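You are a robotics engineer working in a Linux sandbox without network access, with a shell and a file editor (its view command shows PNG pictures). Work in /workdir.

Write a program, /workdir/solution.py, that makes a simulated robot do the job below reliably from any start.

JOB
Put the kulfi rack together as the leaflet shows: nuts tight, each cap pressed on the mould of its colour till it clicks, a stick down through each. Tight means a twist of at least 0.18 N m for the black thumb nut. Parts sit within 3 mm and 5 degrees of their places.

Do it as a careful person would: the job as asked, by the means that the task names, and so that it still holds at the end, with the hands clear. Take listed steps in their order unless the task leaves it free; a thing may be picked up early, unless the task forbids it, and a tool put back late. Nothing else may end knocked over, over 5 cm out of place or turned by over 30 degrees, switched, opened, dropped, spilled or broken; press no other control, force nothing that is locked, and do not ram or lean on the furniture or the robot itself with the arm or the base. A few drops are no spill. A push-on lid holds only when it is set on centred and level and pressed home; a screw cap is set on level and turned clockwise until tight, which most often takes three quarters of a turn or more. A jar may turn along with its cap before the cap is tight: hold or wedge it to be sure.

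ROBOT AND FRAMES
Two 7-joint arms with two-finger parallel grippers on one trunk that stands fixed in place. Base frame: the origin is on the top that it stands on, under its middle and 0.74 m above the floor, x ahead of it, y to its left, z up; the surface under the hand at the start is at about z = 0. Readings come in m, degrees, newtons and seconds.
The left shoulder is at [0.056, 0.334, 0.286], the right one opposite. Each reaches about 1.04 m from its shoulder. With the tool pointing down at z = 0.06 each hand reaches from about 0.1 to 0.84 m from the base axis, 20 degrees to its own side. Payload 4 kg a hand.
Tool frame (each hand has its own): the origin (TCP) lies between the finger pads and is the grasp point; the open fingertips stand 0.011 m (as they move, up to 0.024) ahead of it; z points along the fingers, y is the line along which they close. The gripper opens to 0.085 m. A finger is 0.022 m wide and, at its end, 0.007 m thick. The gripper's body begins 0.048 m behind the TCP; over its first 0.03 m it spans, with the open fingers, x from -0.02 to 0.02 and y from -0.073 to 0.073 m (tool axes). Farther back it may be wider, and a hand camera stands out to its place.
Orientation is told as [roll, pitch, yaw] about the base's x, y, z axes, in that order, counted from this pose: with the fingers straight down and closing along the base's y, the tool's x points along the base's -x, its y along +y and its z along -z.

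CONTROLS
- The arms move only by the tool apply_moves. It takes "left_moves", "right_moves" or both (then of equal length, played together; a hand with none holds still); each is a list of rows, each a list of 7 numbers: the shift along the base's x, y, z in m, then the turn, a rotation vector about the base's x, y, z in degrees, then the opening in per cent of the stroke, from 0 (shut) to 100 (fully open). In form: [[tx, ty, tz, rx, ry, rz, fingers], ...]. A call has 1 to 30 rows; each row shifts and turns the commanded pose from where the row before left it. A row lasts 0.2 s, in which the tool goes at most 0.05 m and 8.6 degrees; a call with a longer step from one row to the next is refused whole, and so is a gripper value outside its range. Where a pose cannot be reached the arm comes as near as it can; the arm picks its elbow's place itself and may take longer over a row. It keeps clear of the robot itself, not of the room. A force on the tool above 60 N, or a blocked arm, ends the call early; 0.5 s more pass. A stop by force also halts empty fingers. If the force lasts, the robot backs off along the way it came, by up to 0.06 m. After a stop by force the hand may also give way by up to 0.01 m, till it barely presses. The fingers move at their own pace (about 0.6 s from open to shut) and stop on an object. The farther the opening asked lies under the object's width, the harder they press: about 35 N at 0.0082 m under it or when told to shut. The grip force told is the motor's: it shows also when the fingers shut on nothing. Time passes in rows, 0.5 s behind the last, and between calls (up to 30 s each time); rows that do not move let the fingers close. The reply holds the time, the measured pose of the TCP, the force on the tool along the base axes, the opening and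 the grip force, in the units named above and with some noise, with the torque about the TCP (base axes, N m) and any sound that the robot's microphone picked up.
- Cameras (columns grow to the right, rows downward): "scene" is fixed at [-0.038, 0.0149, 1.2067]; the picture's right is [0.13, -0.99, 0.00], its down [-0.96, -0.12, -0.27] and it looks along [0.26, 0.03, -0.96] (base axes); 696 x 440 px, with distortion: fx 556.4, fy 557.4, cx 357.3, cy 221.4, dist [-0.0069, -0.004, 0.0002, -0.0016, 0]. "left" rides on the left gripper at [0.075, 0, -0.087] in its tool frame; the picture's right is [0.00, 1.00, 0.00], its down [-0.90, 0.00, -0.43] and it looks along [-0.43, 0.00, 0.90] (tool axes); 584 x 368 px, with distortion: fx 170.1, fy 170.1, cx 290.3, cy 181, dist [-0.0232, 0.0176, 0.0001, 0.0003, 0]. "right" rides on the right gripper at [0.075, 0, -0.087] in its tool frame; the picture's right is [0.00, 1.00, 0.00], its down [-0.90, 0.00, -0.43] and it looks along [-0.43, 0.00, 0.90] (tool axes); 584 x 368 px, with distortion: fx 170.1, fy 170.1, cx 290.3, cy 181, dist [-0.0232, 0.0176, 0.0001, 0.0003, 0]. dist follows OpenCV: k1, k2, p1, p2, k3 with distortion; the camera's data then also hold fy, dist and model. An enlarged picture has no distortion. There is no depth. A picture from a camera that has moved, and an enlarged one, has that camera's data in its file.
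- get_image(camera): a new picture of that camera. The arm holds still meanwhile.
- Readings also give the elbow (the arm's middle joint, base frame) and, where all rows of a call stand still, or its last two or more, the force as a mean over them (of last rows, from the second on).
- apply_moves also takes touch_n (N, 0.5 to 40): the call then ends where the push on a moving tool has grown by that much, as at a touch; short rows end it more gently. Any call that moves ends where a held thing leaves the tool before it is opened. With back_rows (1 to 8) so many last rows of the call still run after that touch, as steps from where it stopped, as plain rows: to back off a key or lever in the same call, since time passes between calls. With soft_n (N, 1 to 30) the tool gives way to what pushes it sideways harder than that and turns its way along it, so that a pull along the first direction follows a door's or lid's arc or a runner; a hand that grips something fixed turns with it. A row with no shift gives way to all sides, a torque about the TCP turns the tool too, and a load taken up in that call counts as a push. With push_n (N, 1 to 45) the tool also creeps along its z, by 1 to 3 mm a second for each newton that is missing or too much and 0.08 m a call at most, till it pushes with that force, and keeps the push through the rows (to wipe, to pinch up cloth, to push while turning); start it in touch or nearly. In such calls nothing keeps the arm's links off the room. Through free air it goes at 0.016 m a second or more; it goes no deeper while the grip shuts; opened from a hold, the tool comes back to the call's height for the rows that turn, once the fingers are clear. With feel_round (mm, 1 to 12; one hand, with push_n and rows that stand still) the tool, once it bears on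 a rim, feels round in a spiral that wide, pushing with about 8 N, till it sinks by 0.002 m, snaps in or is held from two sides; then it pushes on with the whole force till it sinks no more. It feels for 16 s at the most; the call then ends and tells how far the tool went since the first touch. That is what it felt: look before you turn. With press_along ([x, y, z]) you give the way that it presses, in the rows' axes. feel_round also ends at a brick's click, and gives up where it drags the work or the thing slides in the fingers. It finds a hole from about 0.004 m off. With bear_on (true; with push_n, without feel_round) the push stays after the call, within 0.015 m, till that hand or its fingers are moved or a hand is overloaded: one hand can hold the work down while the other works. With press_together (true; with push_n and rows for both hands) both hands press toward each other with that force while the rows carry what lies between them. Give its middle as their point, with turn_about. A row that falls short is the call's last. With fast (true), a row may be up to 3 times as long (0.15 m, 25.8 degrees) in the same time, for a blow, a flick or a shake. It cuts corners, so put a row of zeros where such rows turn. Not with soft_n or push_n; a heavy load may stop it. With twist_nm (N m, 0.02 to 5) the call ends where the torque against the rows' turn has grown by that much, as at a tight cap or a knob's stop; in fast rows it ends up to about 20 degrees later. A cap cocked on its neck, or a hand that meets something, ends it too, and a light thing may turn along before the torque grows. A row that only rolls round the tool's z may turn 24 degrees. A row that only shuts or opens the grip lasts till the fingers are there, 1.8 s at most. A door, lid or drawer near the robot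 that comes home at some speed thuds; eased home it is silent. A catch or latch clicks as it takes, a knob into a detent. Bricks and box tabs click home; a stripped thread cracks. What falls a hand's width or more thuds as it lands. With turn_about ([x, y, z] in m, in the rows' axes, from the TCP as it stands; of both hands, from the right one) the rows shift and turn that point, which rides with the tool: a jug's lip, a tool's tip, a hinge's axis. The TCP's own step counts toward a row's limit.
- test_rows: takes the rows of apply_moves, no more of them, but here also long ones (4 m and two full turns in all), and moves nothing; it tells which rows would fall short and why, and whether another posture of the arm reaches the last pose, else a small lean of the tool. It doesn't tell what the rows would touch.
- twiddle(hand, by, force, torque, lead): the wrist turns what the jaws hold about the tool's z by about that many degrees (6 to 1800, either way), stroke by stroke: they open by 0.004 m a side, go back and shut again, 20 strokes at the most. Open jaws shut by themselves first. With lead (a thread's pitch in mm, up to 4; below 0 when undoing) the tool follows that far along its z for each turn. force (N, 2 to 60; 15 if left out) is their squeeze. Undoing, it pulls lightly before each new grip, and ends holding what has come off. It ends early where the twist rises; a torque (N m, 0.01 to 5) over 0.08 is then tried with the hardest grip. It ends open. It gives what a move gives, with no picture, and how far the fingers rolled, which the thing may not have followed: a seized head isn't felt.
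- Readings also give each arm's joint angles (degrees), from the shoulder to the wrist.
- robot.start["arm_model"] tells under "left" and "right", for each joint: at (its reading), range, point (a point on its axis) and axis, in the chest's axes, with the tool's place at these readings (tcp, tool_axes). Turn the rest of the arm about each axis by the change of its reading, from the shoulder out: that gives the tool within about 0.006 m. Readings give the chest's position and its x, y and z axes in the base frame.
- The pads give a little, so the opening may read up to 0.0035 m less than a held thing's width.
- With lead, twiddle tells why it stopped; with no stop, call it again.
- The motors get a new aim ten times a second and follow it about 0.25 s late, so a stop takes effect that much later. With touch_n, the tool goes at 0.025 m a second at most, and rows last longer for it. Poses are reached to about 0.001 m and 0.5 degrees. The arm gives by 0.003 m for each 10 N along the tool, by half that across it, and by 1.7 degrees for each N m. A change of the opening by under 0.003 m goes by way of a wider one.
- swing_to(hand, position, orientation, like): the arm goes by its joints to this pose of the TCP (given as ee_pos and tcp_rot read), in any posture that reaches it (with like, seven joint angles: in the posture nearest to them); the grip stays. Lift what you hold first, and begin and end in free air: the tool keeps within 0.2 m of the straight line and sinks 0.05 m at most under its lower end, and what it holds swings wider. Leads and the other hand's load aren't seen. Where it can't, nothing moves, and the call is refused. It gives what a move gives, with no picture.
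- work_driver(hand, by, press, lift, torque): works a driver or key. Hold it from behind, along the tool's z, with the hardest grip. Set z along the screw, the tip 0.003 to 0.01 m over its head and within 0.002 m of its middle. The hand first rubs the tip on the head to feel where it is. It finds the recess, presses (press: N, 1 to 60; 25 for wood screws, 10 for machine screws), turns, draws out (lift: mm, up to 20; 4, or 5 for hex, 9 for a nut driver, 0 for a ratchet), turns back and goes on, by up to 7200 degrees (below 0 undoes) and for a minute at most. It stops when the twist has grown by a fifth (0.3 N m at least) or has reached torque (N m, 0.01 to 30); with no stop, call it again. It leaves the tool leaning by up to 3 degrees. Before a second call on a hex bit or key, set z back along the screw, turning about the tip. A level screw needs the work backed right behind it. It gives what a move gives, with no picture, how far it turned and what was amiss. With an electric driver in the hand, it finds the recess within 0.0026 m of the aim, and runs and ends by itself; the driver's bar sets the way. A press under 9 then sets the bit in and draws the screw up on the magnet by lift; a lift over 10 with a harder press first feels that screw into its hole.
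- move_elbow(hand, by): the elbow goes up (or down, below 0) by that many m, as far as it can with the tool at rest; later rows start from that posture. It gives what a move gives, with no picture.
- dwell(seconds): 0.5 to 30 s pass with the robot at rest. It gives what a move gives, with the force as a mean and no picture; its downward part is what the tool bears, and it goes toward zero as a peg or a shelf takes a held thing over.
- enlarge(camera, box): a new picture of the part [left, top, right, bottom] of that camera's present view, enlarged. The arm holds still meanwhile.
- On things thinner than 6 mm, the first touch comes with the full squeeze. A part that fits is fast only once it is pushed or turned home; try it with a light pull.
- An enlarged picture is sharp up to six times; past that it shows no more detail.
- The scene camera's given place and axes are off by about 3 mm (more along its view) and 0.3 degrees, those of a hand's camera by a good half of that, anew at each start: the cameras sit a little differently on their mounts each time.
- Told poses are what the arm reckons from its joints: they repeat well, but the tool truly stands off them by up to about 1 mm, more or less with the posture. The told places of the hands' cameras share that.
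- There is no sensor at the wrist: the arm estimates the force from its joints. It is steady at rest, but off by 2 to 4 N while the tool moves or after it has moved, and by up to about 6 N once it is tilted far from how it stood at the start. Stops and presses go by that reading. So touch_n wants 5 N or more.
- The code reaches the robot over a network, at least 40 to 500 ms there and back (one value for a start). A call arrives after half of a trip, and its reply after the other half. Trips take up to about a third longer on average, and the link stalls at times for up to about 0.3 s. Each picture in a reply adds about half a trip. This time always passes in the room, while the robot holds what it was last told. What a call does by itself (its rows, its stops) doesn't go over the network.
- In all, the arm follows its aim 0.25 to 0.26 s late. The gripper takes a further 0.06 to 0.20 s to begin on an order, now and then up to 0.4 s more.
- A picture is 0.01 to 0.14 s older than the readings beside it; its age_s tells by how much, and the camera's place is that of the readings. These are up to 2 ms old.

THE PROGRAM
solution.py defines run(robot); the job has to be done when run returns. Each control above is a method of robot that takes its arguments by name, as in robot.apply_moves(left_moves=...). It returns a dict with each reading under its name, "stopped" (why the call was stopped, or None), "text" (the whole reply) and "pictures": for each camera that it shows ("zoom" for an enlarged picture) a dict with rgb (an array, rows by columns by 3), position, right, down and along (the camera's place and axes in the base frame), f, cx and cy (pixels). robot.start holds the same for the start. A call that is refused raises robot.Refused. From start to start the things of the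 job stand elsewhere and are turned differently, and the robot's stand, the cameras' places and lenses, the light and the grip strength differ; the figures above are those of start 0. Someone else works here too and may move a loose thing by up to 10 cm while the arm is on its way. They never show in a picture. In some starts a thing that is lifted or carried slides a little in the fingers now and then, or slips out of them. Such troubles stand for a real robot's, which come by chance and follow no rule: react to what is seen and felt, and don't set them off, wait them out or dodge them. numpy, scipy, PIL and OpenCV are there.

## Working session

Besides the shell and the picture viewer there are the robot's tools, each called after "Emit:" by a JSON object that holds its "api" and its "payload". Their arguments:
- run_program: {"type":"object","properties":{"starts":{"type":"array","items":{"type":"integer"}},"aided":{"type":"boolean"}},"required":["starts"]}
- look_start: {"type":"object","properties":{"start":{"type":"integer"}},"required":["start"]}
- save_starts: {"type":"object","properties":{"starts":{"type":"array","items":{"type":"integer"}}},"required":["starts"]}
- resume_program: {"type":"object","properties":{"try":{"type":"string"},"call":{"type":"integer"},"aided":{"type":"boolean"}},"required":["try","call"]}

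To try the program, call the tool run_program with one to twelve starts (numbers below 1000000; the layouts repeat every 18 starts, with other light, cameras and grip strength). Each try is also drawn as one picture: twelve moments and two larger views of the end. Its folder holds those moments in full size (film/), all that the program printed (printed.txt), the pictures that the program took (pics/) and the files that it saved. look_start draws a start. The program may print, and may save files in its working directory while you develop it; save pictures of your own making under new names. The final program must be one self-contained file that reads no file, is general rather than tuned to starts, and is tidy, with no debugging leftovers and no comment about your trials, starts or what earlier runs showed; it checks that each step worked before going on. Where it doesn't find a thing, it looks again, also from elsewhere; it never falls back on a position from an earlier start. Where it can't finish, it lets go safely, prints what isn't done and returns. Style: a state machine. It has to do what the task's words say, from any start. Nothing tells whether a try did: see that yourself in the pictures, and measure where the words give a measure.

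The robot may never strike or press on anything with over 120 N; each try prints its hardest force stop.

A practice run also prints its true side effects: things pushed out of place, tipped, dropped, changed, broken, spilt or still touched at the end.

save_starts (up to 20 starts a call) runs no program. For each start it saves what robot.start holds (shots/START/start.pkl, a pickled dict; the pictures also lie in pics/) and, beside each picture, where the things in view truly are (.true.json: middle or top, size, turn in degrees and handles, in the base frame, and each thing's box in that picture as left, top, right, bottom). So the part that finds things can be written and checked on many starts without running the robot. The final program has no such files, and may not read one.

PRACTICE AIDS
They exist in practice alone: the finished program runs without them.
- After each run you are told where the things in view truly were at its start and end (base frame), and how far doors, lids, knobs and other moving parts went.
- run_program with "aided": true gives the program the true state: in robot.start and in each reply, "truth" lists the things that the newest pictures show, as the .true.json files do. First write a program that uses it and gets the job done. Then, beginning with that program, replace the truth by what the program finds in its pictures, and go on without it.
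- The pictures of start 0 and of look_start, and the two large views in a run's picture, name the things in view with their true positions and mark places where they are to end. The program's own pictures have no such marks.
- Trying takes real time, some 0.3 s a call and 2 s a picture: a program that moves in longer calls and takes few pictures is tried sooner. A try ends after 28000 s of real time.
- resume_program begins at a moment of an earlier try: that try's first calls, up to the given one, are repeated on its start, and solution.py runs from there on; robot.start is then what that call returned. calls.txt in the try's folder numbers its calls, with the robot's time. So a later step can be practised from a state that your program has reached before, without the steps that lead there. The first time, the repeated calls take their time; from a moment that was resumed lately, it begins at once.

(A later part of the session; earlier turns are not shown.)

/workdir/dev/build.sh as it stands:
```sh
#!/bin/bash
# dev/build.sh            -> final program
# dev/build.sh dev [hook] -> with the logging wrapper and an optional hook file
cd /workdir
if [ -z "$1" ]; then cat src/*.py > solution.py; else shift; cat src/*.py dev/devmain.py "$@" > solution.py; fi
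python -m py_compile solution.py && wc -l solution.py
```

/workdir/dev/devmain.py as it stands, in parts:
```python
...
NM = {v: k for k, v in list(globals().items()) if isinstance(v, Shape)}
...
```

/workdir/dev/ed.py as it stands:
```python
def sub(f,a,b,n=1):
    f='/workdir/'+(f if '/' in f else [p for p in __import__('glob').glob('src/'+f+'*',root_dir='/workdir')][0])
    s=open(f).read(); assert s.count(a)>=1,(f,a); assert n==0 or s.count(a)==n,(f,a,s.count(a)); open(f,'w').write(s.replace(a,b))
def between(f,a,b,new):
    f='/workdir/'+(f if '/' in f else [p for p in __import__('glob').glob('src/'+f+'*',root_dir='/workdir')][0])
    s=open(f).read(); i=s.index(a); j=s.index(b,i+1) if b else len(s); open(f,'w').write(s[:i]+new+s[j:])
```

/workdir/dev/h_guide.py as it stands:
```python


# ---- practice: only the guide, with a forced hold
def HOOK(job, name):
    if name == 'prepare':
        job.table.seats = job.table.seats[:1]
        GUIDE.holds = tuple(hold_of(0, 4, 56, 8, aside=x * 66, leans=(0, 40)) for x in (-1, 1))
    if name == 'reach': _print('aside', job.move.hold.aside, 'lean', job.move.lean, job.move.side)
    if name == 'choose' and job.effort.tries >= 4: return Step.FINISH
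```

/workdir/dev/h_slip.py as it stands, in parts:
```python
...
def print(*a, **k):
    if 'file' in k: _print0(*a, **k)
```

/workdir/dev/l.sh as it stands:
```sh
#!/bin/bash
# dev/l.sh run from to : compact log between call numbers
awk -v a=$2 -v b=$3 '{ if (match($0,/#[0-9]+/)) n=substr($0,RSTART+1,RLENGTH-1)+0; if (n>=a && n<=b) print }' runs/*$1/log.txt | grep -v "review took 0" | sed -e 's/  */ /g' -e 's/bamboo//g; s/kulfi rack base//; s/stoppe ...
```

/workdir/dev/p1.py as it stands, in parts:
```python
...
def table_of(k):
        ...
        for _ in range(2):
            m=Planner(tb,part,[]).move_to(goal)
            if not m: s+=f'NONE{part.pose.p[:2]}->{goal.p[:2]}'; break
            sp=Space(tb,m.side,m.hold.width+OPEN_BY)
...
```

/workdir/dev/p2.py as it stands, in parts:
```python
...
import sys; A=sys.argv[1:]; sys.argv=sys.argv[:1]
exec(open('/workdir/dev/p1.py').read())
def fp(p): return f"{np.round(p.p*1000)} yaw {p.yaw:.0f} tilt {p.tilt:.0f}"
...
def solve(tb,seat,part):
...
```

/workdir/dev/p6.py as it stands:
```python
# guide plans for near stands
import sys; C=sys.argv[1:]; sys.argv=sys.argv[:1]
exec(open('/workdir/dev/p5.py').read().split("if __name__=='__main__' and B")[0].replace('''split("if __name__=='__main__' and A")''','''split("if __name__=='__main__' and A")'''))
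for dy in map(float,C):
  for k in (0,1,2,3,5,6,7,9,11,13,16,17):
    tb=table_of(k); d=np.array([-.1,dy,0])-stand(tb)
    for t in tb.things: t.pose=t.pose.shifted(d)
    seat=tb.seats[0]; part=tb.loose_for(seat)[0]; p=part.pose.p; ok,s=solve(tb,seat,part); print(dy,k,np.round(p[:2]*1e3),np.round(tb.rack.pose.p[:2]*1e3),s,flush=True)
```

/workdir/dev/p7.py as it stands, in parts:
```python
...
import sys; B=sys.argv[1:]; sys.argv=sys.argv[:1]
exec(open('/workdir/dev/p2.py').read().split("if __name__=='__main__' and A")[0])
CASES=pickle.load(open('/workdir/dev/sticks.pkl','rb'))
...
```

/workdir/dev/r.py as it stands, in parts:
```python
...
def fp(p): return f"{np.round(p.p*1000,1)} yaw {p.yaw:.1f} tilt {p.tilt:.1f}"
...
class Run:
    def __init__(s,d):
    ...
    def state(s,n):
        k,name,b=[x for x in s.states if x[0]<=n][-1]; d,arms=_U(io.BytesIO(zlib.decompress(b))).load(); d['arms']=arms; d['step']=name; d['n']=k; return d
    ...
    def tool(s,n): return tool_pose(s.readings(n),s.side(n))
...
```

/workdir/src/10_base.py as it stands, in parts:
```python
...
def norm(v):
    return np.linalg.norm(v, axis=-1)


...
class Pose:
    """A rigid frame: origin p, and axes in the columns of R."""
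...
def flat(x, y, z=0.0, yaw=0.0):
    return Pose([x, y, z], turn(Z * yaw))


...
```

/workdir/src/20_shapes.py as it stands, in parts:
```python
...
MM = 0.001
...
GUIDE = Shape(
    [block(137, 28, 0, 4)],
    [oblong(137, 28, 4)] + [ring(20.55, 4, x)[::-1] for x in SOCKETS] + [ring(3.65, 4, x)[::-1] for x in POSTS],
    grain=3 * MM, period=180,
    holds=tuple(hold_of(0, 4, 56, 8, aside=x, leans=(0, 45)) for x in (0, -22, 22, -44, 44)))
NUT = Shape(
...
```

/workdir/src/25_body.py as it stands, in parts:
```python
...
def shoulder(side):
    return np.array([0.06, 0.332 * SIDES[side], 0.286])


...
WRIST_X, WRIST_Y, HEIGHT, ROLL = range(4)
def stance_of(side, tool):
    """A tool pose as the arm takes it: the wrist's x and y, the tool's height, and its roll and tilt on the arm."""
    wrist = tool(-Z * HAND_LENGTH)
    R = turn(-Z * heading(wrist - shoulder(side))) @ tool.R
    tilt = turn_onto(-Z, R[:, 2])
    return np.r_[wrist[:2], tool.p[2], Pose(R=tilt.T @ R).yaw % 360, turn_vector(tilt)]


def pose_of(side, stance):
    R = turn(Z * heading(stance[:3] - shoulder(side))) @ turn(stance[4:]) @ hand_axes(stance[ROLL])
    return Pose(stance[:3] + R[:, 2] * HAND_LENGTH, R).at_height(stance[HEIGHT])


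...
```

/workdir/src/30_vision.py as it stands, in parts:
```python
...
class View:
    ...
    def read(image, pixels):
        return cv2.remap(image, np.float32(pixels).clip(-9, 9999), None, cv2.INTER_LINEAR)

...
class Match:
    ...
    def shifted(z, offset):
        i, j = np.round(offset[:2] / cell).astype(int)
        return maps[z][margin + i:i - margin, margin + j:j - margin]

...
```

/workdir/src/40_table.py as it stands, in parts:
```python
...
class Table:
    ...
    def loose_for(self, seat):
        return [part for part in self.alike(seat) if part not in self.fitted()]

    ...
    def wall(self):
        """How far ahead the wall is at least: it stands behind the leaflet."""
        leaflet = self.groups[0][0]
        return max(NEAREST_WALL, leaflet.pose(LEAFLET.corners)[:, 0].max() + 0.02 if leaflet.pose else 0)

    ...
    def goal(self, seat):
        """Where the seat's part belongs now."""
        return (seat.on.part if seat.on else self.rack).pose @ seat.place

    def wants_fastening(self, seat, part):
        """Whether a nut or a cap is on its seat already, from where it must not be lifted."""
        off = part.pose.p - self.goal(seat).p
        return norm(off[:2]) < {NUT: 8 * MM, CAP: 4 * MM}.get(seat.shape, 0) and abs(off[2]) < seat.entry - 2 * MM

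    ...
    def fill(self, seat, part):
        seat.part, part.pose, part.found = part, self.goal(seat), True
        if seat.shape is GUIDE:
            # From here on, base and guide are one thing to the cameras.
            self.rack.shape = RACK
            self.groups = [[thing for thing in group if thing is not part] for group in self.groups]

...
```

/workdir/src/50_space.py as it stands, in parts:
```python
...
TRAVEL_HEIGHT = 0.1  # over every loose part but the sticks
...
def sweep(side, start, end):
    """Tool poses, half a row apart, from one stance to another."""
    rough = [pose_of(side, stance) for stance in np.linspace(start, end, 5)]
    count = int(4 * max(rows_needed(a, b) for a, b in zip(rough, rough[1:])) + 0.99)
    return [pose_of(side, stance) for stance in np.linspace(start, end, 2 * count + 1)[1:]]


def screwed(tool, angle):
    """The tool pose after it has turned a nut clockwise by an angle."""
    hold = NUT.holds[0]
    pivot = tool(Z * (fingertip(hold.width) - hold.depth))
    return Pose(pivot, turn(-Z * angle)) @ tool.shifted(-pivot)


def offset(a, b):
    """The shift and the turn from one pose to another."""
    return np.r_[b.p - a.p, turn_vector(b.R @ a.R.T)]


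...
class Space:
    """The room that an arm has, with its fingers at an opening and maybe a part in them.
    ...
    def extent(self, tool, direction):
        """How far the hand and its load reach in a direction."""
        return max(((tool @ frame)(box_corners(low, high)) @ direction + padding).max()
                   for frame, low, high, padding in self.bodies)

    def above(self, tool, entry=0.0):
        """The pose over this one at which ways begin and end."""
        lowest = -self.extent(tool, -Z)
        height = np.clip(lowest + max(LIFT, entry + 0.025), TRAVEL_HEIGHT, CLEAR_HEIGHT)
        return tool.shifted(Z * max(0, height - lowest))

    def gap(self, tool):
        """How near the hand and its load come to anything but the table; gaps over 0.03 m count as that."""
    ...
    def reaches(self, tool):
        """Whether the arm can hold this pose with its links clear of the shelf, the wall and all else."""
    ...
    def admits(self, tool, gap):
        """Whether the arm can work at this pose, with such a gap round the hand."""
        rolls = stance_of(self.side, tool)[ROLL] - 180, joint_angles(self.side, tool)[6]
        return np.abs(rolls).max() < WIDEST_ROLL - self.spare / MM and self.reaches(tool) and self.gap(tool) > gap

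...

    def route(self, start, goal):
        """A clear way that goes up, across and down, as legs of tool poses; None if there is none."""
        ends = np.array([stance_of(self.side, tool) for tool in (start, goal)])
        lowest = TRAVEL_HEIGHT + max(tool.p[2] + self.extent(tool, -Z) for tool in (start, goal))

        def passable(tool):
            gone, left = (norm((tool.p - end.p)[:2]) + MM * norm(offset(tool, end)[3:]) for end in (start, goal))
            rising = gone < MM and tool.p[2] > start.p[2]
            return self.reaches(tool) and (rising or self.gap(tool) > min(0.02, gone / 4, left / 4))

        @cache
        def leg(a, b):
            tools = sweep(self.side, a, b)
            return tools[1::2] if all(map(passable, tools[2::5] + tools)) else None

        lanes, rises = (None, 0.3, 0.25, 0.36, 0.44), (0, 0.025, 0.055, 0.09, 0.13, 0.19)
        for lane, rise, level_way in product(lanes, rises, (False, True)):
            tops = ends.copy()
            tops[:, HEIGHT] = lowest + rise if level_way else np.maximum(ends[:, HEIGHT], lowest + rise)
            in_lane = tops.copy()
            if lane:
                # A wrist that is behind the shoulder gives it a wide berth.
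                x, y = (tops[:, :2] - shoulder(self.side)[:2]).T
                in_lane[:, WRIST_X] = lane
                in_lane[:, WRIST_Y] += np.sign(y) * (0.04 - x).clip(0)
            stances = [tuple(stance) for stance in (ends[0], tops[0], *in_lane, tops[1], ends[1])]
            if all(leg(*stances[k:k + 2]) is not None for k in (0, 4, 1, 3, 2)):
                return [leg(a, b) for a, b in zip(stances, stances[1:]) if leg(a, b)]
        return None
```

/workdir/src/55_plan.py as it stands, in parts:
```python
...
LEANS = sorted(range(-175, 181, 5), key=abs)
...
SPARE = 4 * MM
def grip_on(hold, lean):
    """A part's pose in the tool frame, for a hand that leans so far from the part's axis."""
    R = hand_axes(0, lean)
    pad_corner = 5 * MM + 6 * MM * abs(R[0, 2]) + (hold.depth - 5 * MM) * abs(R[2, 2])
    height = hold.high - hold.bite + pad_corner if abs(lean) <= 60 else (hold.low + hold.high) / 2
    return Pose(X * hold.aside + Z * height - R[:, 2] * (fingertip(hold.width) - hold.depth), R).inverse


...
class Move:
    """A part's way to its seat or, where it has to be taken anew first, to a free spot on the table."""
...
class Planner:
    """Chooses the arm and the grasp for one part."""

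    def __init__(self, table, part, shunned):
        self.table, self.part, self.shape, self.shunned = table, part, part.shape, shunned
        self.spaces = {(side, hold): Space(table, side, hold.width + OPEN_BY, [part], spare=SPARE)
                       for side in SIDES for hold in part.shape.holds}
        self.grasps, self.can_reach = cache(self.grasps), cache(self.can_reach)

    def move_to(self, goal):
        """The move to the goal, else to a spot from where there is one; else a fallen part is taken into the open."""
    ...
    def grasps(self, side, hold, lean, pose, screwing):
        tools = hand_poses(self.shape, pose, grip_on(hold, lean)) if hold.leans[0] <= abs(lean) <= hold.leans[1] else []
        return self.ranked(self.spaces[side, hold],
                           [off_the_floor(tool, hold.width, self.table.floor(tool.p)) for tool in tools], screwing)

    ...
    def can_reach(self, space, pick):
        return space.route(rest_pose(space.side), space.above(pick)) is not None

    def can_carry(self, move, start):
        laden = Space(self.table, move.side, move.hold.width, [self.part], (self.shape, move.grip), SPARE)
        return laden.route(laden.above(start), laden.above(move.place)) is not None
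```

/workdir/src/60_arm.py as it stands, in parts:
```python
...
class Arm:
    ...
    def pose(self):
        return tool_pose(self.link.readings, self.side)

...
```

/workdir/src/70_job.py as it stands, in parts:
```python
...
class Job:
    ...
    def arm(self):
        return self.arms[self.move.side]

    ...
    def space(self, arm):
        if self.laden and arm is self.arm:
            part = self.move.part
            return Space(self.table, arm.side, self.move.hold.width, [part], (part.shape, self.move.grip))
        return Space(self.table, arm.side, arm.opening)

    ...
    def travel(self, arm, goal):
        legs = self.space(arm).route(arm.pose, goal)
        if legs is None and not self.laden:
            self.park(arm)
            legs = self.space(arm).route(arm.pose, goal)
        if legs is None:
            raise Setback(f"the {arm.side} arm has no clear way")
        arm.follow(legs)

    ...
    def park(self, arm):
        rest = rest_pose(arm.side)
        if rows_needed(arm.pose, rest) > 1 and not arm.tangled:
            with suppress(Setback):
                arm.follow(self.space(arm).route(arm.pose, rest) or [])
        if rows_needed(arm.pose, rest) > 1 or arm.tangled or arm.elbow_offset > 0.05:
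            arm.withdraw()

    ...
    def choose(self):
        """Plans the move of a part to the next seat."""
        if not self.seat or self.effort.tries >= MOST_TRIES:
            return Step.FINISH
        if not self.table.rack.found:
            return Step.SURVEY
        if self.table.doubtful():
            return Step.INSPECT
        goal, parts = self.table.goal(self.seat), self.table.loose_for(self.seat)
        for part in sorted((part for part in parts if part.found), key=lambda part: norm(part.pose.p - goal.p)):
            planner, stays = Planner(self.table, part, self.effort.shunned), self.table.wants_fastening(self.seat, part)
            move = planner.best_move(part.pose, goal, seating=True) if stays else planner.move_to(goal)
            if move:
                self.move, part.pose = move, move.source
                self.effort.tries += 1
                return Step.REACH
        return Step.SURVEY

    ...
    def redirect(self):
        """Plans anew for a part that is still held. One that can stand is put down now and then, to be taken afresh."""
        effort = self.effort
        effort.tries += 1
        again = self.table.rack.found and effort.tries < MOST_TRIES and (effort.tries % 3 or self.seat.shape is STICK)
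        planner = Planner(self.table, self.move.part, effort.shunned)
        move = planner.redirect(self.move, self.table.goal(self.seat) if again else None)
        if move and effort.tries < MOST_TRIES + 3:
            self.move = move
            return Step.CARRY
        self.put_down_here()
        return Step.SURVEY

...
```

Emit:
{"api": "run_program", "payload": {"starts": [42,51,3], "aided": true}}

```text
start 42: the program ran to its end; ended at 284 s after 123 calls; force stops 0; side effects: none; picture: runs/043_start42/film.png
truly, at the start (base frame, m): kulfi rack base middle [0.276, -0.076, 0.031], turned -87.0 degrees; holed guide middle [0.173, -0.391, 0.022], turned -93.0 degrees; pink kulfi mould middle [-0.002, 0.185, 0.035], turned -106.0 degrees; bamboo stick middle [0.252, -0.284, 0.069], turned -93.0 degrees; green kulfi mould middle [0.218, 0.113, 0.039], turned 86.0 degrees; bamboo stick middle [0.25, -0.324, 0.069], turned -93.0 degrees; orange kulfi mould middle [0.216, 0.293, 0.039], turned 155.0 degrees; bamboo stick middle [0.252, -0.365, 0.069], turned -93.0 degrees; blue kulfi mould middle [0.178, -0.136, 0.035], turned -99.0 degrees; bamboo stick middle [0.247, -0.404, 0.069], turned -93.0 degrees; black thumb nut middle [0.314, -0.387, 0.013], turned -62.0 degrees; black thumb nut middle [0.299, -0.323, 0.013], turned -80.0 degrees; pink mould cap middle [0.292, 0.453, 0.012], turned 61.0 degrees; green mould cap middle [0.368, 0.238, 0.012], turned -88.0 degrees; orange mould cap middle [0.092, 0.075, 0.012], turned -13.0 degrees; blue mould cap middle [0.185, 0.209, 0.016], turned 37.0 degrees
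truly, at the end (base frame, m): kulfi rack base middle [0.276, -0.076, 0.031], turned -87.0 degrees; holed guide middle [0.173, -0.391, 0.022], turned -93.0 degrees; pink kulfi mould middle [-0.002, 0.185, 0.035], turned -106.0 degrees; bamboo stick middle [0.252, -0.284, 0.069], turned -93.0 degrees; green kulfi mould middle [0.218, 0.113, 0.039], turned 86.0 degrees; bamboo stick middle [0.25, -0.324, 0.069], turned -93.0 degrees; orange kulfi mould middle [0.216, 0.293, 0.039], turned 155.0 degrees; bamboo stick middle [0.252, -0.365, 0.069], turned -93.0 degrees; blue kulfi mould middle [0.178, -0.136, 0.035], turned -99.0 degrees; bamboo stick middle [0.247, -0.404, 0.069], turned -93.0 degrees; black thumb nut middle [0.314, -0.387, 0.013], turned -62.0 degrees; black thumb nut middle [0.299, -0.323, 0.013], turned -80.0 degrees; pink mould cap middle [0.292, 0.453, 0.012], turned 61.0 degrees; green mould cap middle [0.368, 0.238, 0.012], turned -88.0 degrees; orange mould cap middle [0.092, 0.075, 0.012], turned -13.0 degrees; blue mould cap middle [0.185, 0.209, 0.016], turned 37.0 degrees
Not done: guide
t 283.9 calls 123 cpu 69

start 51: the program ran to its end; ended at 106 s after 54 calls; force stops 0; side effects: none; picture: runs/043_start51/film.png
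truly, at the start (base frame, m): kulfi rack base middle [0.334, -0.085, 0.031], turned -99.0 degrees; holed guide middle [0.238, -0.404, 0.022], turned -92.0 degrees; pink kulfi mould middle [0.243, 0.247, 0.039], turned -29.0 degrees; bamboo stick middle [0.316, -0.297, 0.069], turned -92.0 degrees; green kulfi mould middle [0.303, 0.45, 0.035], turned -132.0 degrees; bamboo stick middle [0.314, -0.337, 0.069], turned -92.0 degrees; orange kulfi mould middle [0.447, 0.238, 0.035], turned 175.0 degrees; bamboo stick middle [0.316, -0.378, 0.069], turned -92.0 degrees; blue kulfi mould middle [0.37, 0.319, 0.039], turned -15.0 degrees; bamboo stick middle [0.311, -0.417, 0.069], turned -92.0 degrees; black thumb nut middle [0.444, -0.401, 0.009], turned -157.0 degrees; pink mould cap middle [0.071, 0.235, 0.012], turned -47.0 degrees; green mould cap middle [0.088, -0.183, 0.012], turned -38.0 degrees; orange mould cap middle [0.153, 0.39, 0.012], turned -171.0 degrees; blue mould cap middle [0.184, 0.044, 0.012], turned 25.0 degrees; leaflet middle [0.566, -0.063, 0.133], turned -95.0 degrees
truly, at the end (base frame, m): kulfi rack base middle [0.334, -0.085, 0.031], turned -99.0 degrees; holed guide middle [0.333, -0.085, 0.051], turned -99.0 degrees; pink kulfi mould middle [0.243, 0.247, 0.039], turned -29.0 degrees; bamboo stick middle [0.316, -0.297, 0.069], turned -92.0 degrees; green kulfi mould middle [0.303, 0.45, 0.035], turned -132.0 degrees; bamboo stick middle [0.314, -0.337, 0.069], turned -92.0 degrees; orange kulfi mould middle [0.447, 0.238, 0.035], turned 175.0 degrees; bamboo stick middle [0.316, -0.378, 0.069], turned -92.0 degrees; blue kulfi mould middle [0.37, 0.319, 0.039], turned -15.0 degrees; bamboo stick middle [0.311, -0.417, 0.069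], turned -92.0 degrees; black thumb nut middle [0.444, -0.401, 0.009], turned -157.0 degrees; black thumb nut middle [0.138, -0.364, 0.009], turned -19.0 degrees; pink mould cap middle [0.071, 0.235, 0.012], turned -47.0 degrees; green mould cap middle [0.088, -0.183, 0.012], turned -38.0 degrees; orange mould cap middle [0.153, 0.39, 0.012], turned -171.0 degrees; blue mould cap middle [0.184, 0.044, 0.012], turned 25.0 degrees
aside -0.066 lean -10 right
The kulfi rack is put together.
t 105.9 calls 54 cpu 21

start 3: the program ran to its end; ended at 120 s after 63 calls; force stops 0; side effects: none; picture: runs/043_start3/film.png
truly, at the start (base frame, m): kulfi rack base middle [0.328, 0.217, 0.031], turned -77.0 degrees; holed guide middle [0.225, -0.1, 0.022], turned -90.0 degrees; pink kulfi mould middle [0.12, 0.431, 0.035], turned -75.0 degrees; bamboo stick middle [0.299, 0.01, 0.069], turned -90.0 degrees; green kulfi mould middle [0.453, 0.534, 0.035], turned 56.0 degrees; bamboo stick middle [0.299, -0.03, 0.069], turned -90.0 degrees; orange kulfi mould middle [0.162, 0.242, 0.035], turned -113.0 degrees; bamboo stick middle [0.3, -0.07, 0.069], turned -90.0 degrees; blue kulfi mould middle [0.207, 0.53, 0.039], turned -84.0 degrees; bamboo stick middle [0.299, -0.11, 0.069], turned -90.0 degrees; black thumb nut middle [0.452, -0.095, 0.009], turned 18.0 degrees; black thumb nut middle [0.426, -0.246, 0.009], turned -161.0 degrees; pink mould cap middle [0.443, 0.739, 0.012], turned 147.0 degrees; green mould cap middle [0.196, 0.35, 0.012], turned -15.0 degrees; orange mould cap middle [0.325, 0.488, 0.016], turned -122.0 degrees; blue mould cap middle [0.072, 0.636, 0.012], turned 127.0 degrees
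truly, at the end (base frame, m): kulfi rack base middle [0.328, 0.217, 0.031], turned -77.0 degrees; holed guide middle [0.329, 0.217, 0.051], turned -77.0 degrees; pink kulfi mould middle [0.12, 0.431, 0.035], turned -75.0 degrees; bamboo stick middle [0.299, 0.01, 0.069], turned -90.0 degrees; green kulfi mould middle [0.453, 0.534, 0.035], turned 56.0 degrees; bamboo stick middle [0.299, -0.03, 0.069], turned -90.0 degrees; orange kulfi mould middle [0.162, 0.242, 0.035], turned -113.0 degrees; bamboo stick middle [0.301, -0.07, 0.069], turned -90.0 degrees; blue kulfi mould middle [0.207, 0.53, 0.039], turned -84.0 degrees; bamboo stick middle [0.299, -0.11, 0.069], turned -90.0 degrees; black thumb nut middle [0.452, -0.095, 0.009], turned 18.0 degrees; black thumb nut middle [0.426, -0.246, 0.009], turned -161.0 degrees; pink mould cap middle [0.443, 0.739, 0.012], turned 147.0 degrees; green mould cap middle [0.196, 0.35, 0.012], turned -15.0 degrees; orange mould cap middle [0.325, 0.488, 0.016], turned -122.0 degrees; blue mould cap middle [0.072, 0.636, 0.012], turned 127.0 degrees
aside -0.066 lean 0 left
The kulfi rack is put together.
t 119.9 calls 63 cpu 20
```

```bash
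cd /workdir; grep -E "SETBACK|plan|^\[" runs/043_start42/log.txt | cut -c1-150 | head -20; for s in 51 3; do echo; dev/l.sh 043_start$s 34 62 170 | grep -E "fit GUIDE|touch|SETB"; done; for s in 2 6 11 15 24 33; do grep -E "plan" runs/042_start$s/log.txt | head -1; done
```

```text
[0s #0] PREPARE guide
[21s #8] SURVEY guide
[62s #30] CHOOSE guide
[62s #30] INSPECT guide
[88s #38] CHOOSE guide
[88s #38] INSPECT guide
[123s #48] CHOOSE guide
    plan 2.9s None
[123s #48] SURVEY guide
[187s #75] CHOOSE guide
    plan 4.2s None
[187s #75] SURVEY guide
[241s #99] CHOOSE guide
    plan 2.9s None
[241s #99] SURVEY guide
[284s #123] CHOOSE guide
    plan 3.9s None
[284s #123] SURVEY guide
[284s #123] FINISH guide

 #34  {'touch_n': 12} -> [ 235.9 -472.8 59.6] yaw 88.1 tilt 170.0 F [1.5, -0.5, 2.0] w 0.072 g 0.0 q3 -7.8  stop 
 #35 fit GUIDE bright (8, 8, 3) s 0.88 n 246 d [ 0.2 -0.1 -0. ] [ 238.4 -405.4 19.7] yaw 87.8 tilt 0.0 | holed guide err [ 0.4 -1.4 -0.3] tilt 0
 #35 fit GUIDE bright (10, 10, 10) s 0.88 n 246 d [ 0.2 -0.1 -0. ] [ 238.4 -405.4 19.7] yaw 87.9 tilt 0.2 | holed guide err [ 0.4 -1.4 -0.3] tilt 0
 #38  {'touch_n': 7} -> [ 236. -473.6 36.3] yaw 87.7 tilt 170.1 F [-0.1, 0.9, 1.8] w 0.072 g 0.1 q3 -7.4  stop 
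 #44 fit GUIDE bright (4, 2.5, 1) s 0.65 n 165 d [0.3 0.2 0.3] [243.6 -69.9 107.9] yaw 80.4 tilt 0.3 | holed guide err [ 0.6 0.1 -0.1] tilt 0
 #44 fit GUIDE bright (12, 2.5, 14) s 0.65 n 165 d [0.3 0.2 0.3] [243.6 -69.9 107.9] yaw 80.4 tilt 0.2 | holed guide err [ 0.6 0.1 -0.1] tilt 0
 #47 fit GUIDE bright (4, 2.5, 1) s 0.61 n 165 d [-0.4 -0.1 0.1] [333.9 -85.1 109.5] yaw 80.7 tilt 0.4 | holed guide err [ 0.9 -0.1 0.5] tilt 0
 #47 fit GUIDE bright (12, 2.5, 14) s 0.61 n 165 d [-0.4 -0.1 0.1] [333.8 -85.2 109.5] yaw 80.8 tilt 0.4 | holed guide err [ 0.9 -0.2 0.5] tilt 0
 #50  {'touch_n': 7} -> [ 322.9 -153.5 65.3] yaw 80.6 tilt 169.9 F [0.0, -1.4, 4.0] w 0.0559 g 18.2 q3 -20.5  stop 
 #53 fit GUIDE bright (8, 8, 3) s 0.73 n 324 d [ 0. -0.5 -0.5] [333.9 -86.1 49.1] yaw -99.0 tilt 0.0 | holed guide err [ 0.9 -1.1 0.1] tilt 0
 #53 fit GUIDE bright (10, 10, 10) s 0.73 n 324 d [-0. -0.5 -0.7] [333.9 -86.1 48.9] yaw -99.0 tilt 0.1 | holed guide err [ 0.9 -1.1 -0.1] tilt 0

 #36 fit GUIDE bright (8, 8, 3) s 0.88 n 296 d [-1.3 0.2 -0.2] [ 224.8 -100. 19.4] yaw 90.0 tilt 0.0 | holed guide err [-0.2 -0. -0.6] tilt 0
 #36 fit GUIDE bright (10, 10, 10) s 0.88 n 296 d [-1.3 0.3 -0.3] [ 224.8 -100. 19.3] yaw 90.0 tilt 0.2 | holed guide err [-0.2 -0. -0.7] tilt 0
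 #37  {'touch_n': 12} -> [ 224.6 -165.5 58.9] yaw 89.9 tilt 179.9 F [-0.4, 1.0, -1.1] w 0.0723 g 0.0 q3 -25.0  stop 
 #38 fit GUIDE bright (8, 8, 3) s 0.87 n 206 d [-0.2 0.3 -0. ] [224.6 -99.7 19.3] yaw 90.0 tilt 0.0 | holed guide err [-0.4 0.3 -0.7] tilt 0
 #38 fit GUIDE bright (10, 10, 10) s 0.87 n 206 d [-0.2 0.3 -0. ] [224.6 -99.7 19.3] yaw 90.0 tilt 0.3 | holed guide err [-0.4 0.3 -0.7] tilt 0
 #40  {'touch_n': 7} -> [ 224.1 -165.8 35.1] yaw 89.9 tilt 179.9 F [-0.1, 0.8, -0.5] w 0.0723 g 0.0 q3 -23.9  stop 
 #47 fit GUIDE bright (4, 2.5, 1) s 0.61 n 148 d [ 0.8 0. -0.2] [242.1 195.4 108.2] yaw 103.3 tilt 0.1 | holed guide err [ 0.1 -0.6 -0.8] tilt 0
 #47 fit GUIDE bright (12, 2.5, 14) s 0.59 n 146 d [0.8 0.2 0.6] [242.1 195.7 109. ] yaw 103.1 tilt 1.1 | holed guide err [ 0.1 -0.4 0. ] tilt 0
 #50 fit GUIDE bright (4, 2.5, 1) s 0.57 n 147 d [-0.1 0.2 0.6] [329.1 216.7 109.2] yaw 103.0 tilt 0.5 | holed guide err [ 0.1 -0.4 0.2] tilt 0
 #50 fit GUIDE bright (12, 2.5, 14) s 0.58 n 148 d [-0.1 0.4 0.3] [329.1 216.8 108.9] yaw 103.0 tilt 0.5 | holed guide err [ 0.1 -0.2 -0.1] tilt 0
 #58  {'touch_n': 7} -> [343.4 152.3 64.5] yaw 103.6 tilt 179.6 F [-1.8, -0.5, 2.0] w 0.056 g 31.1 q3 -18.6  stop 
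 #61 fit GUIDE bright (8, 8, 3) s 0.68 n 259 d [ 0.6 0. -0.2] [328.8 216.6 49. ] yaw -76.8 tilt 0.0 | holed guide err [-0.2 -0.4 0. ] tilt 0
 #61 fit GUIDE bright (10, 10, 10) s 0.68 n 260 d [ 0.6 0.1 -0.3] [328.8 216.6 48.9] yaw -76.8 tilt 0.1 | holed guide err [-0.2 -0.4 -0.1] tilt 0
    plan 0.6s None
    plan 0.8s None
    plan 0.7s None
    plan 0.8s None
    plan 1.1s None
    plan 0.9s None
```

```bash
cd /workdir; export OMP_NUM_THREADS=1; python - <<'EOF'
exec(open('dev/ed.py').read())
sub('20','leans=(0, 45)) for x in (0, -22, 22, -44, 44)))','leans=(0, 40)) for x in (0, -22, 22, -44, 44, -66, 66)))')
EOF
cat > /tmp/q4.py <<'EOF'
exec(open('/workdir/dev/r.py').read())
R=Run(sys.argv[1]); tb=R.state(int(sys.argv[2]))['table']; seat=tb.seats[0]; part=tb.loose_for(seat)[0]; P=Planner(tb,part,[]); p=part.pose
print(fp(p),fp(tb.rack.pose),'spots',[fp(s) for s in P.free_spots],tb.wall())
for s,h in P.spaces:
    o=[]
    for l in sorted(LEANS):
        a=P.grasps(s,h,l,p,False); b=P.grasps(s,h,l,tb.goal(seat),False)
        if a: o.append(f"{l}:"+''.join('r' if not P.can_reach(P.spaces[s,h],x) else 'Y' if P.can_carry(Move(0,s,part,h,l,grip_on(h,l),p,x,y),x) else 'c' for _,x in a for _,y in b))
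    print(s,round(h.aside*1e3),*o)
EOF
python /tmp/q4.py 043_start42 48 & python /tmp/q4.py 042_start11 31; wait; dev/l.sh 043_start42 30 48 170 | grep -E "review|examine"
```

```text
[ 169.9 -389.2   19.9] yaw 87.2 tilt 0.0 [274.2 -75.2   0.2] yaw -86.7 tilt 0.0 spots [] 0.65
left 0
left -22
left 22
left -44
left 44
left -66
left 66
right 0 -40:
right -22 -40:c -35:c
right 22
right -44 -40:c -35:c -30:c
right 44
right -66 -40:c -35:c -30:c -25:c
right 66
[ 179.  -453.6   20.1] yaw 90.7 tilt 0.0 [ 281.1 -136.5   -0. ] yaw -93.2 tilt 0.0 spots [] 0.65
left 0 25:Y 30:Y 35:
left -22 35:Y 40:
left 22
left -44
left 44
left -66
left 66
right 0 -40: -35:Y -30:Y
right -22 -40:c -35:c -30:Y -25:Y -20:Y
right 22
right -44 -40:c -35:c -30:c -25:Y -20:Y -15:Y
right 44
right -66 -40:c -35:c -30:c -25:c -20:Y -15:Y -10:Y
right 66 -35:Y
 #38 examine 4v lead [294. 463. 35.] 14s NOTHING
 #48 examine 3v lead [ 35. 167. 35.] 9s mid [ -2. 186. 35.] tilt 0 | pink  mould err [-0.3 0.9 -0. ] tilt 0
```

```bash
cd /workdir; export OMP_NUM_THREADS=1; cat > /tmp/q5.py <<'EOF'
exec(open('/workdir/dev/r.py').read())
R=Run('043_start42'); tb=R.state(48)['table']; seat=tb.seats[0]; part=tb.loose_for(seat)[0]; P=Planner(tb,part,[]); p=part.pose
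print('leaflet',fp(tb.groups[0][0].pose), fp(Run('034_start42').state(60)['table'].groups[0][0].pose))
h=GUIDE.holds[3]; s='right'; l=-30
pick=P.grasps(s,h,l,p,False)[0][1]; place=P.grasps(s,h,l,tb.goal(seat),False)[0][1]
print(fp(pick),fp(place),stance_of(s,pick),stance_of(s,place))
L=Space(tb,s,h.width,[part],(GUIDE,grip_on(h,l)),SPARE); a,b=L.above(pick),L.above(place)
for t in (a,b): print(fp(t),[(bool(L.reaches(t.shifted(Z*r))),round(L.gap(t.shifted(Z*r))*1e3)) for r in (0,.025,.055,.09,.13,.19)])
for lane in (.25,.3,.36,.4,.44):
  for rise in (.055,.09,.13,.19):
    ends=np.array([stance_of(s,t) for t in (a,b)]); ends[:,2]+=rise; il=ends.copy(); il[:,0]=lane
    st=[ends[0],*il,ends[1]]
    print(lane,rise,' | '.join(''.join('R' if not L.reaches(t) else str(int(max(0,L.gap(t))/.002)) if L.gap(t)<.02 else '.' for t in sweep(s,u,v)) for u,v in zip(st,st[1:])))
t0=time.time()
for _ in range(100): L.reaches(a)
t1=time.time()
for _ in range(100): L.gap(a)
t2=time.time()
for _ in range(100): pose_of(s,ends[0])
print(t1-t0,t2-t1,time.time()-t2); t0=time.time(); L.route(a,b); print(time.time()-t0)
EOF
python /tmp/q5.py
```

```text
leaflet [ 495.4 -172.6    0. ] yaw -94.4 tilt 0.0 [ 495.6 -169.3    0.1] yaw -94.3 tilt 0.0
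[ 167.5 -438.6   36.9] yaw 87.2 tilt 150.0 [271.4 -25.8  66.1] yaw -86.7 tilt 150.0 [  0.16    -0.5932   0.0369 156.2681  12.0725  27.4621   0.    ] [  0.2625   0.1287   0.0661 207.0256 -13.6299  26.7225   0.    ]
[ 167.5 -438.6  121.3] yaw 87.2 tilt 150.0 [(True, 30), (True, 30), (True, 30), (True, 26), (True, 23), (True, 23)]
[271.4 -25.8 126.1] yaw -86.7 tilt 150.0 [(True, 30), (True, 30), (True, 30), (True, 30), (True, 30), (True, 30)]
0.25 0.055 ...... | ....852000000000RRRRRRRRRRRR00000000000000000259.............. | ..
0.25 0.09 ...... | ...865200000000000000000000000000000000000000258.............. | ..
0.25 0.13 ...... | ..96311000000000000000000000000000000000001112248............. | ..
0.25 0.19 ...... | ..96322211100000000000000000000000000000001111148............. | ..
0.3 0.055 ........ | .....85100000000000000000000000000000027.............. | ..
0.3 0.09 ........ | ....975100000000000000000000000000000027.............. | ..
0.3 0.13 ........ | ....6322111000000000000000000011111112237............. | ..
0.3 0.19 ........ | ....6311111000000000000000000000000001127............. | ..
0.36 0.055 .......... | ......8400000000000000000000004............... | ....
0.36 0.09 .......... | .....984000000000000000000000049.............. | ....
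0.36 0.13 .......... | .....732111111111111122211111114.............. | ....
0.36 0.19 .......... | .....620000000000001111100000004.............. | ....
0.4 0.055 ............ | .......7300000000000000016................ | ......
0.4 0.09 ............ | .......7200000000000000015................ | ......
0.4 0.13 ............ | ......621111111111111111115............... | ......
0.4 0.19 ...........R | RRRRRRRRRRRRRRRRRRRRRRRRRRRRRRRRRRRRRR.... | ......
0.44 0.055 ............ | ..........7421123468.................... | ........
0.44 0.09 ............ | .........97421012468.................... | ........
0.44 0.13 ............ | ........84111000000247.................. | ........
0.44 0.19 .........RRR | RRRRRRRRRRRRRRRRRRRRRRRRRRRRRRRRRRRR..RR | R.......
0.14696717262268066 0.12289571762084961 0.0030329227447509766
1.1070983409881592
```

```bash
cd /workdir; export OMP_NUM_THREADS=1; cp -r src /tmp/bak/src_043; python - <<'EOF'
exec(open('dev/ed.py').read())
between('50','    def route(self, start, goal):',None,'''    def route(self, start, goal, winding=False):
        """A clear way that goes up, across and down, or else may wind, as legs of tool poses; None if there is none."""
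        ends = np.array([stance_of(self.side, tool) for tool in (start, goal)])
        lowest = TRAVEL_HEIGHT + max(tool.p[2] + self.extent(tool, -Z) for tool in (start, goal))

        def passable(tool):
            gone, left = (norm((tool.p - end.p)[:2]) + MM * norm(offset(tool, end)[3:]) for end in (start, goal))
            rising = gone < MM and tool.p[2] > start.p[2]
            needed = min(0.02, gone / 4, left / 4)
            return self.reaches(tool) and (rising or self.gap(tool) > needed and -self.extent(tool, -Z) > needed)

        @cache
        def leg(a, b):
            tools = sweep(self.side, a, b)
            return tools[1::2] if all(map(passable, tools[2::5] + tools)) else None

        stances = next((way for way in self.plain_ways(ends, lowest)
                        if all(leg(*way[k:k + 2]) is not None for k in (0, 4, 1, 3, 2))), None)
        if winding and not stances:
            stances = self.winding_way(start, goal, lowest, leg)
        return stances and [leg(a, b) for a, b in zip(stances, stances[1:]) if leg(a, b)]

    def plain_ways(self, ends, lowest):
        """Ways of six stances each that go across directly or in a lane ahead of the shoulder."""
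        lanes, rises = (None, 0.3, 0.25, 0.36, 0.44), (0, 0.025, 0.055, 0.09, 0.13, 0.19)
        for lane, rise, level_way in product(lanes, rises, (False, True)):
            tops = ends.copy()
            tops[:, HEIGHT] = lowest + rise if level_way else np.maximum(ends[:, HEIGHT], lowest + rise)
            in_lane = tops.copy()
            if lane:
                # A wrist that is behind the shoulder gives it a wide berth.
                x, y = (tops[:, :2] - shoulder(self.side)[:2]).T
                in_lane[:, WRIST_X] = lane
                in_lane[:, WRIST_Y] += np.sign(y) * (0.04 - x).clip(0)
            yield [tuple(stance) for stance in (ends[0], tops[0], *in_lane, tops[1], ends[1])]

    def winding_way(self, start, goal, lowest, leg):
        """Grows a tree of clear legs from either end until the two meet, and gives the stances on the way."""
        chance, scale = np.random.default_rng(0), np.array([1, 1, 1, 2 * MM, 0, 0, 0])
        trees = [{stance: [stance]} for stance in (tuple(stance_of(self.side, tool)) for tool in (start, goal))]

        def nearest(tree, to):
            return min(tree, key=lambda stance: norm(np.subtract(to, stance) * scale))

        for tree, end in [*zip(trees, (start, goal))] * 200:
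            x, y, _ = start.p + chance.random() * (goal.p - start.p) + chance.uniform(-0.15, 0.15, 3)
            aim = stance_of(self.side, flat(x, y, lowest + chance.uniform(0, 0.15), chance.uniform(0, 360)) @ Pose(R=end.R))
            stem = nearest(tree, aim)
            tip = tuple(stem + (aim - stem) * min(1, 0.12 / norm((aim - stem) * scale)))
            if self.admits(pose_of(self.side, np.array(tip)), 0.02) and leg(*((stem, tip) if end is start else (tip, stem))):
                tree[tip] = tree[stem] + [tip]
                out, back = (tree[nearest(tree, tip)] for tree in trees)
                if leg(out[-1], back[-1]):
                    return shortened(out + back[::-1], leg)
        return None
''')
sub('50','''def screwed(tool, angle):''','''def shortened(stances, leg):
    """A way's stances, less those that a clear leg can go past."""
    if len(stances) < 3:
        return stances
    farthest = next(k for k in reversed(range(len(stances))) if leg(stances[0], stances[k]))
    return stances[:1] + shortened(stances[farthest:], leg)


def screwed(tool, angle):''')
sub('55','''    def __init__(self, table, part, shunned):
        self.table, self.part, self.shape, self.shunned = table, part, part.shape, shunned
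''','''    def __init__(self, table, part, shunned, winding):
        self.table, self.part, self.shape, self.shunned, self.winding = table, part, part.shape, shunned, winding
''')
sub('55','space.above(pick)) is not None','space.above(pick), self.winding) is not None')
sub('55','laden.above(move.place)) is not None','laden.above(move.place), self.winding) is not None')
sub('70','''        legs = self.space(arm).route(arm.pose, goal)
        if legs is None and not self.laden:
            self.park(arm)
            legs = self.space(arm).route(arm.pose, goal)
''','''        legs = self.space(arm).route(arm.pose, goal, winding=self.laden)
        if legs is None and not self.laden:
            self.park(arm)
            legs = self.space(arm).route(arm.pose, goal, winding=True)
''')
sub('70','''        goal, parts = self.table.goal(self.seat), self.table.loose_for(self.seat)
        for part in sorted((part for part in parts if part.found), key=lambda part: norm(part.pose.p - goal.p)):
            planner, stays = Planner(self.table, part, self.effort.shunned), self.table.wants_fastening(self.seat, part)
''','''        goal, parts = self.table.goal(self.seat), [part for part in self.table.loose_for(self.seat) if part.found]
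        for winding, part in product((False, True), sorted(parts, key=lambda part: norm(part.pose.p - goal.p))):
            planner = Planner(self.table, part, self.effort.shunned, winding)
            stays = self.table.wants_fastening(self.seat, part)
''')
sub('70','Planner(self.table, self.move.part, effort.shunned)','Planner(self.table, self.move.part, effort.shunned, winding=True)')
sub('dev/p1.py','m=Planner(tb,part,[]).move_to(goal)','m=Planner(tb,part,[],False).move_to(goal)')
sub('dev/p2.py','''m=Planner(tb,part,[]).move_to(goal)
''','''m=Planner(tb,part,[],False).move_to(goal)
        if not m: m=Planner(tb,part,[],True).move_to(goal); s+=' WIND'
''')
EOF
cat > /tmp/q6.py <<'EOF'
exec(open('/workdir/dev/r.py').read())
R=Run('043_start42'); tb=R.state(48)['table']; seat=tb.seats[0]; part=tb.loose_for(seat)[0]; P=Planner(tb,part,[],True); p=part.pose; s='right'
for hi,l in ((1,-35),(3,-30),(3,-40),(5,-25),(5,-40)):
    h=GUIDE.holds[hi]
    pick=P.grasps(s,h,l,p,False)[0][1]; place=P.grasps(s,h,l,tb.goal(seat),False)[0][1]
    L=Space(tb,s,h.width,[part],(GUIDE,grip_on(h,l)),SPARE); a,b=L.above(pick),L.above(place); t0=time.time(); legs=L.route(a,b,True)
    print(h.aside,l,f'{time.time()-t0:.1f}s',legs and [(len(x),fp(x[-1])) for x in legs])
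EOF
python /tmp/q6.py
```

```text
-0.022 -35 1.7s [(3, '[ 217.  -362.3  182.8] yaw 98.0 tilt 145.6'), (3, '[ 313.1 -291.4  205.3] yaw 89.4 tilt 146.9'), (21, '[260.7 -55.6 201.7] yaw -133.7 tilt 150.4'), (6, '[272.6 -46.9 125.9] yaw -86.7 tilt 145.0')]
-0.044 -30 2.1s [(3, '[ 225.5 -399.1  206.3] yaw 91.8 tilt 150.2'), (18, '[356.3 -66.  241.2] yaw -160.4 tilt 153.3'), (10, '[271.4 -25.8 126.1] yaw -86.7 tilt 150.0')]
-0.044 -40 2.2s [(3, '[ 224.9 -401.   204.4] yaw 91.7 tilt 140.2'), (4, '[ 264.5 -260.   183.7] yaw 86.9 tilt 144.8'), (25, '[257.3 -46.1 199. ] yaw -130.6 tilt 145.9'), (6, '[271.3 -24.2 125.5] yaw -86.7 tilt 140.0')]
-0.066 -25 2.2s [(3, '[ 224.9 -418.6  207. ] yaw 91.8 tilt 155.1'), (18, '[357.4 -51.9 240.5] yaw -159.4 tilt 158.1'), (9, '[270.2  -4.7 126.3] yaw -86.7 tilt 155.0')]
-0.066 -40 2.1s [(3, '[ 223.9 -421.5  204.2] yaw 91.7 tilt 140.2'), (4, '[ 264.7 -270.6  184.5] yaw 86.0 tilt 144.8'), (21, '[351.  -57.3 237.8] yaw -158.2 tilt 144.1'), (9, '[270.   -2.3 125.5] yaw -86.7 tilt 140.0')]
```

```bash
cd /workdir; export OMP_NUM_THREADS=1; cat > dev/p8.py <<'EOF'
# nominal planner on known layouts with measuring noise: p8.py seed0 n
import sys; C=sys.argv[1:]; sys.argv=sys.argv[:1]
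exec(open('/workdir/dev/p5.py').read().split("if __name__=='__main__' and B")[0])
for seed in range(int(C[0]),int(C[0])+int(C[1])):
    rng=np.random.default_rng(seed); k=(4,6,11,9,0,2,15,17,1,3)[seed%10]; tb=table_of(k); out=[]; t0=time.time(); bad=False; d=rng.normal(0,.003,2)
    for t in tb.things: t.pose=t.pose.shifted(np.r_[d+rng.normal(0,.0015,2),0])
    for seat in tb.seats:
        goal=tb.goal(seat)
        for part in sorted(tb.loose_for(seat),key=lambda p:norm(p.pose.p-goal.p)):
            p0=part.pose; ok,s=solve(tb,seat,part)
            if ok: break
        if not ok: bad=True; out.append(f'[{seat.name} {np.round(p0.p[:2]*1e3)}->{np.round(goal.p[:2]*1e3)}{s}]')
        elif 'WIND' in s or seat.shape is GUIDE or float(s.split('c')[-1])>9: out.append(NM[seat.shape][0]+s)
        tb.fill(seat,part)
    print(seed,'BAD' if bad else 'ok',k,np.round(d*1e3),f'{time.time()-t0:.0f}s',' '.join(out),flush=True)
EOF
(timeout 570 python dev/p8.py 0 20 > /tmp/a.txt &  timeout 570 python dev/p6.py 0 -.05 .05 -.1 > /tmp/b.txt; wait); cat /tmp/a.txt; grep -E "WIND|>|NONE" /tmp/b.txt; wc -l /tmp/b.txt
```

```text
0 ok 4 [ 0. -0.] 48s G r-10:10/10c9 N r0:0/0c0>t0 l-15:15/15c12
1 ok 6 [1. 2.] 35s G r-35:35/35c12
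2 ok 11 [ 1. -2.] 46s G r-25:25/25c9
3 ok 9 [ 6. -8.] 39s G l5:5/5c5
4 ok 0 [-2. -1.] 23s G l5:5/5c6
5 ok 2 [-2. -4.] 21s G r-30:30/30c10
6 ok 15 [3. 5.] 27s G r-25:25/25c10
7 ok 17 [0. 1.] 20s G r-10:10/10c6
8 ok 1 [-5. -4.] 33s G l0:0/0c4
9 ok 3 [-2.  1.] 26s G l0:0/0c5
10 ok 4 [-3. -2.] 40s G r-25:25/25c8 N r0:0/0c0>t0 l-15:15/15c13
11 ok 6 [0. 4.] 35s G r-35:35/35c13
12 ok 11 [-0.  3.] 51s G r-20:20/20c8
13 ok 9 [ 5. -9.] 40s G r-25:25/25c9
14 ok 0 [ 2. -3.] 21s G l5:5/5c7
15 ok 2 [-4. -3.] 19s G l15:15/15c9
16 ok 15 [-2.  2.] 32s G r-30:30/30c10
0.0 0 [ 178. -348.] [ 96. -26.]  WIND NONE
-0.05 0 [ 178. -398.] [ 96. -76.]  WIND NONE
-0.1 0 [ 178. -448.] [  96. -126.]  WIND NONE
48 /tmp/b.txt
```

```bash
cd /workdir; export OMP_NUM_THREADS=1; sed 's/k=(4,6,11,9,0,2,15,17,1,3)\[seed%10\]/k=4/; s/d=rng.normal(0,.003,2)/d=.01*np.array([np.cos(seed*.785),np.sin(seed*.785)])/' dev/p8.py > /tmp/p8b.py; (timeout 570 python /tmp/p8b.py 0 8 > /tmp/a.txt &  timeout 570 python dev/p5.py $(seq 100 130) > /tmp/b.txt; wait); cat /tmp/a.txt /tmp/b.txt | cut -c1-220
```

```text
0 ok 4 [10.  0.] 49s G r-20:20/20c8
1 ok 4 [7. 7.] 49s G r-25:25/25c8
2 ok 4 [ 0. 10.] 47s G r-10:10/10c9 N r0:0/0c0>t0 l-15:15/15c12
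3 ok 4 [-7.  7.] 50s G r-20:20/20c7 N r0:0/0c0>t0 l-15:15/15c12
4 ok 4 [-10.   0.] 51s G r-20:20/20c8 N r0:0/0c0>t0 l-15:15/15c13
5 ok 4 [-7. -7.] 53s G r-10:10/10c9 N r0:0/0c0>t0 l-15:15/15c13
6 ok 4 [ -0. -10.] 48s G r-10:10/10c8 N r0:0/0c0>t0 l-15:15/15c13
7 ok 4 [ 7. -7.] 55s G r-5:5/5c8 N r0:0/0c0>t0 l-10:10/10c11
100 ok 13 15 21s G r-25:25/25c9
101 ok 5 16 23s G r-5:5/5c5 N l-30:30/30c10>t0 r0:0/0c1
102 ok 7 2 36s G r-25:25/25c8 N r-30:30/30c8>t0 r0:0/0c1 N r-5:5/5c2>t0 r0:0/0c1
103 ok 9 5 33s G l5:5/5c6 N r-10:10/10c2>t0 l0:0/0c1
104 ok 12 15 61s G r-25:25/25c9 N r-30:30/30c8>t0 r0:0/0c4
105 ok 11 0 39s G l5:5/5c7 N r-15:15/15c3>t0 r0:0/0c1 N l-20:20/20c6>t0 l0:0/0c1
106 ok 9 17 36s G r-10:10/10c6 N r-10:10/10c3>t0 r0:0/0c1 N r-5:5/5c4>t0 r0:0/0c2
107 ok 1 11 47s G r-25:25/25c9 N r-10:10/10c5>t0 l0:0/0c1
108 ok 0 15 28s G l10:10/10c8 N l-20:20/20c7>t0 l0:0/0c1 N r0:0/0c0>t0 l0:0/0c1
109 ok 9 9 36s G l5:5/5c7 N r-10:10/10c2>t0 l0:0/0c1
110 ok 10 16 56s G r-5:5/5c6 N r-10:10/10c2>t0 r0:0/0c1
111 ok 8 2 28s G r-25:25/25c8 N r-10:10/10c3>t0 r0:0/0c1
112 ok 3 2 27s G r-25:25/25c10 N r-20:20/20c6>t0 r0:0/0c1
113 ok 5 1 29s G l0:0/0c4 N r-10:10/10c3>t0 r0:0/0c1
114 ok 2 13 16s G r0:0/0c7
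115 ok 11 12 26s G l5:5/5c7 N r-15:15/15c3>t0 l0:0/0c1
```

```bash
cd /workdir; export OMP_NUM_THREADS=1; dev/build.sh dev; python dev/smoke.py 8 0.02 | tail -5;  dev/build.sh dev dev/h_guide.py; python dev/smoke.py 6; awk 'length>125 {print FILENAME": "FNR}' src/*.py
```

```text
2105 solution.py
[400s #554] verify: the rack is not where it was expected
[404s #570] reach: the right arm was stopped: blocked
[410s #586] reach: the right arm was stopped: blocked
The kulfi rack is put together.
t 442.5999999999834 calls 629 cpu 54
2114 solution.py
aside -0.066 lean -25 right
The kulfi rack is put together.
t 51.800000000000196 calls 56 cpu 6
```

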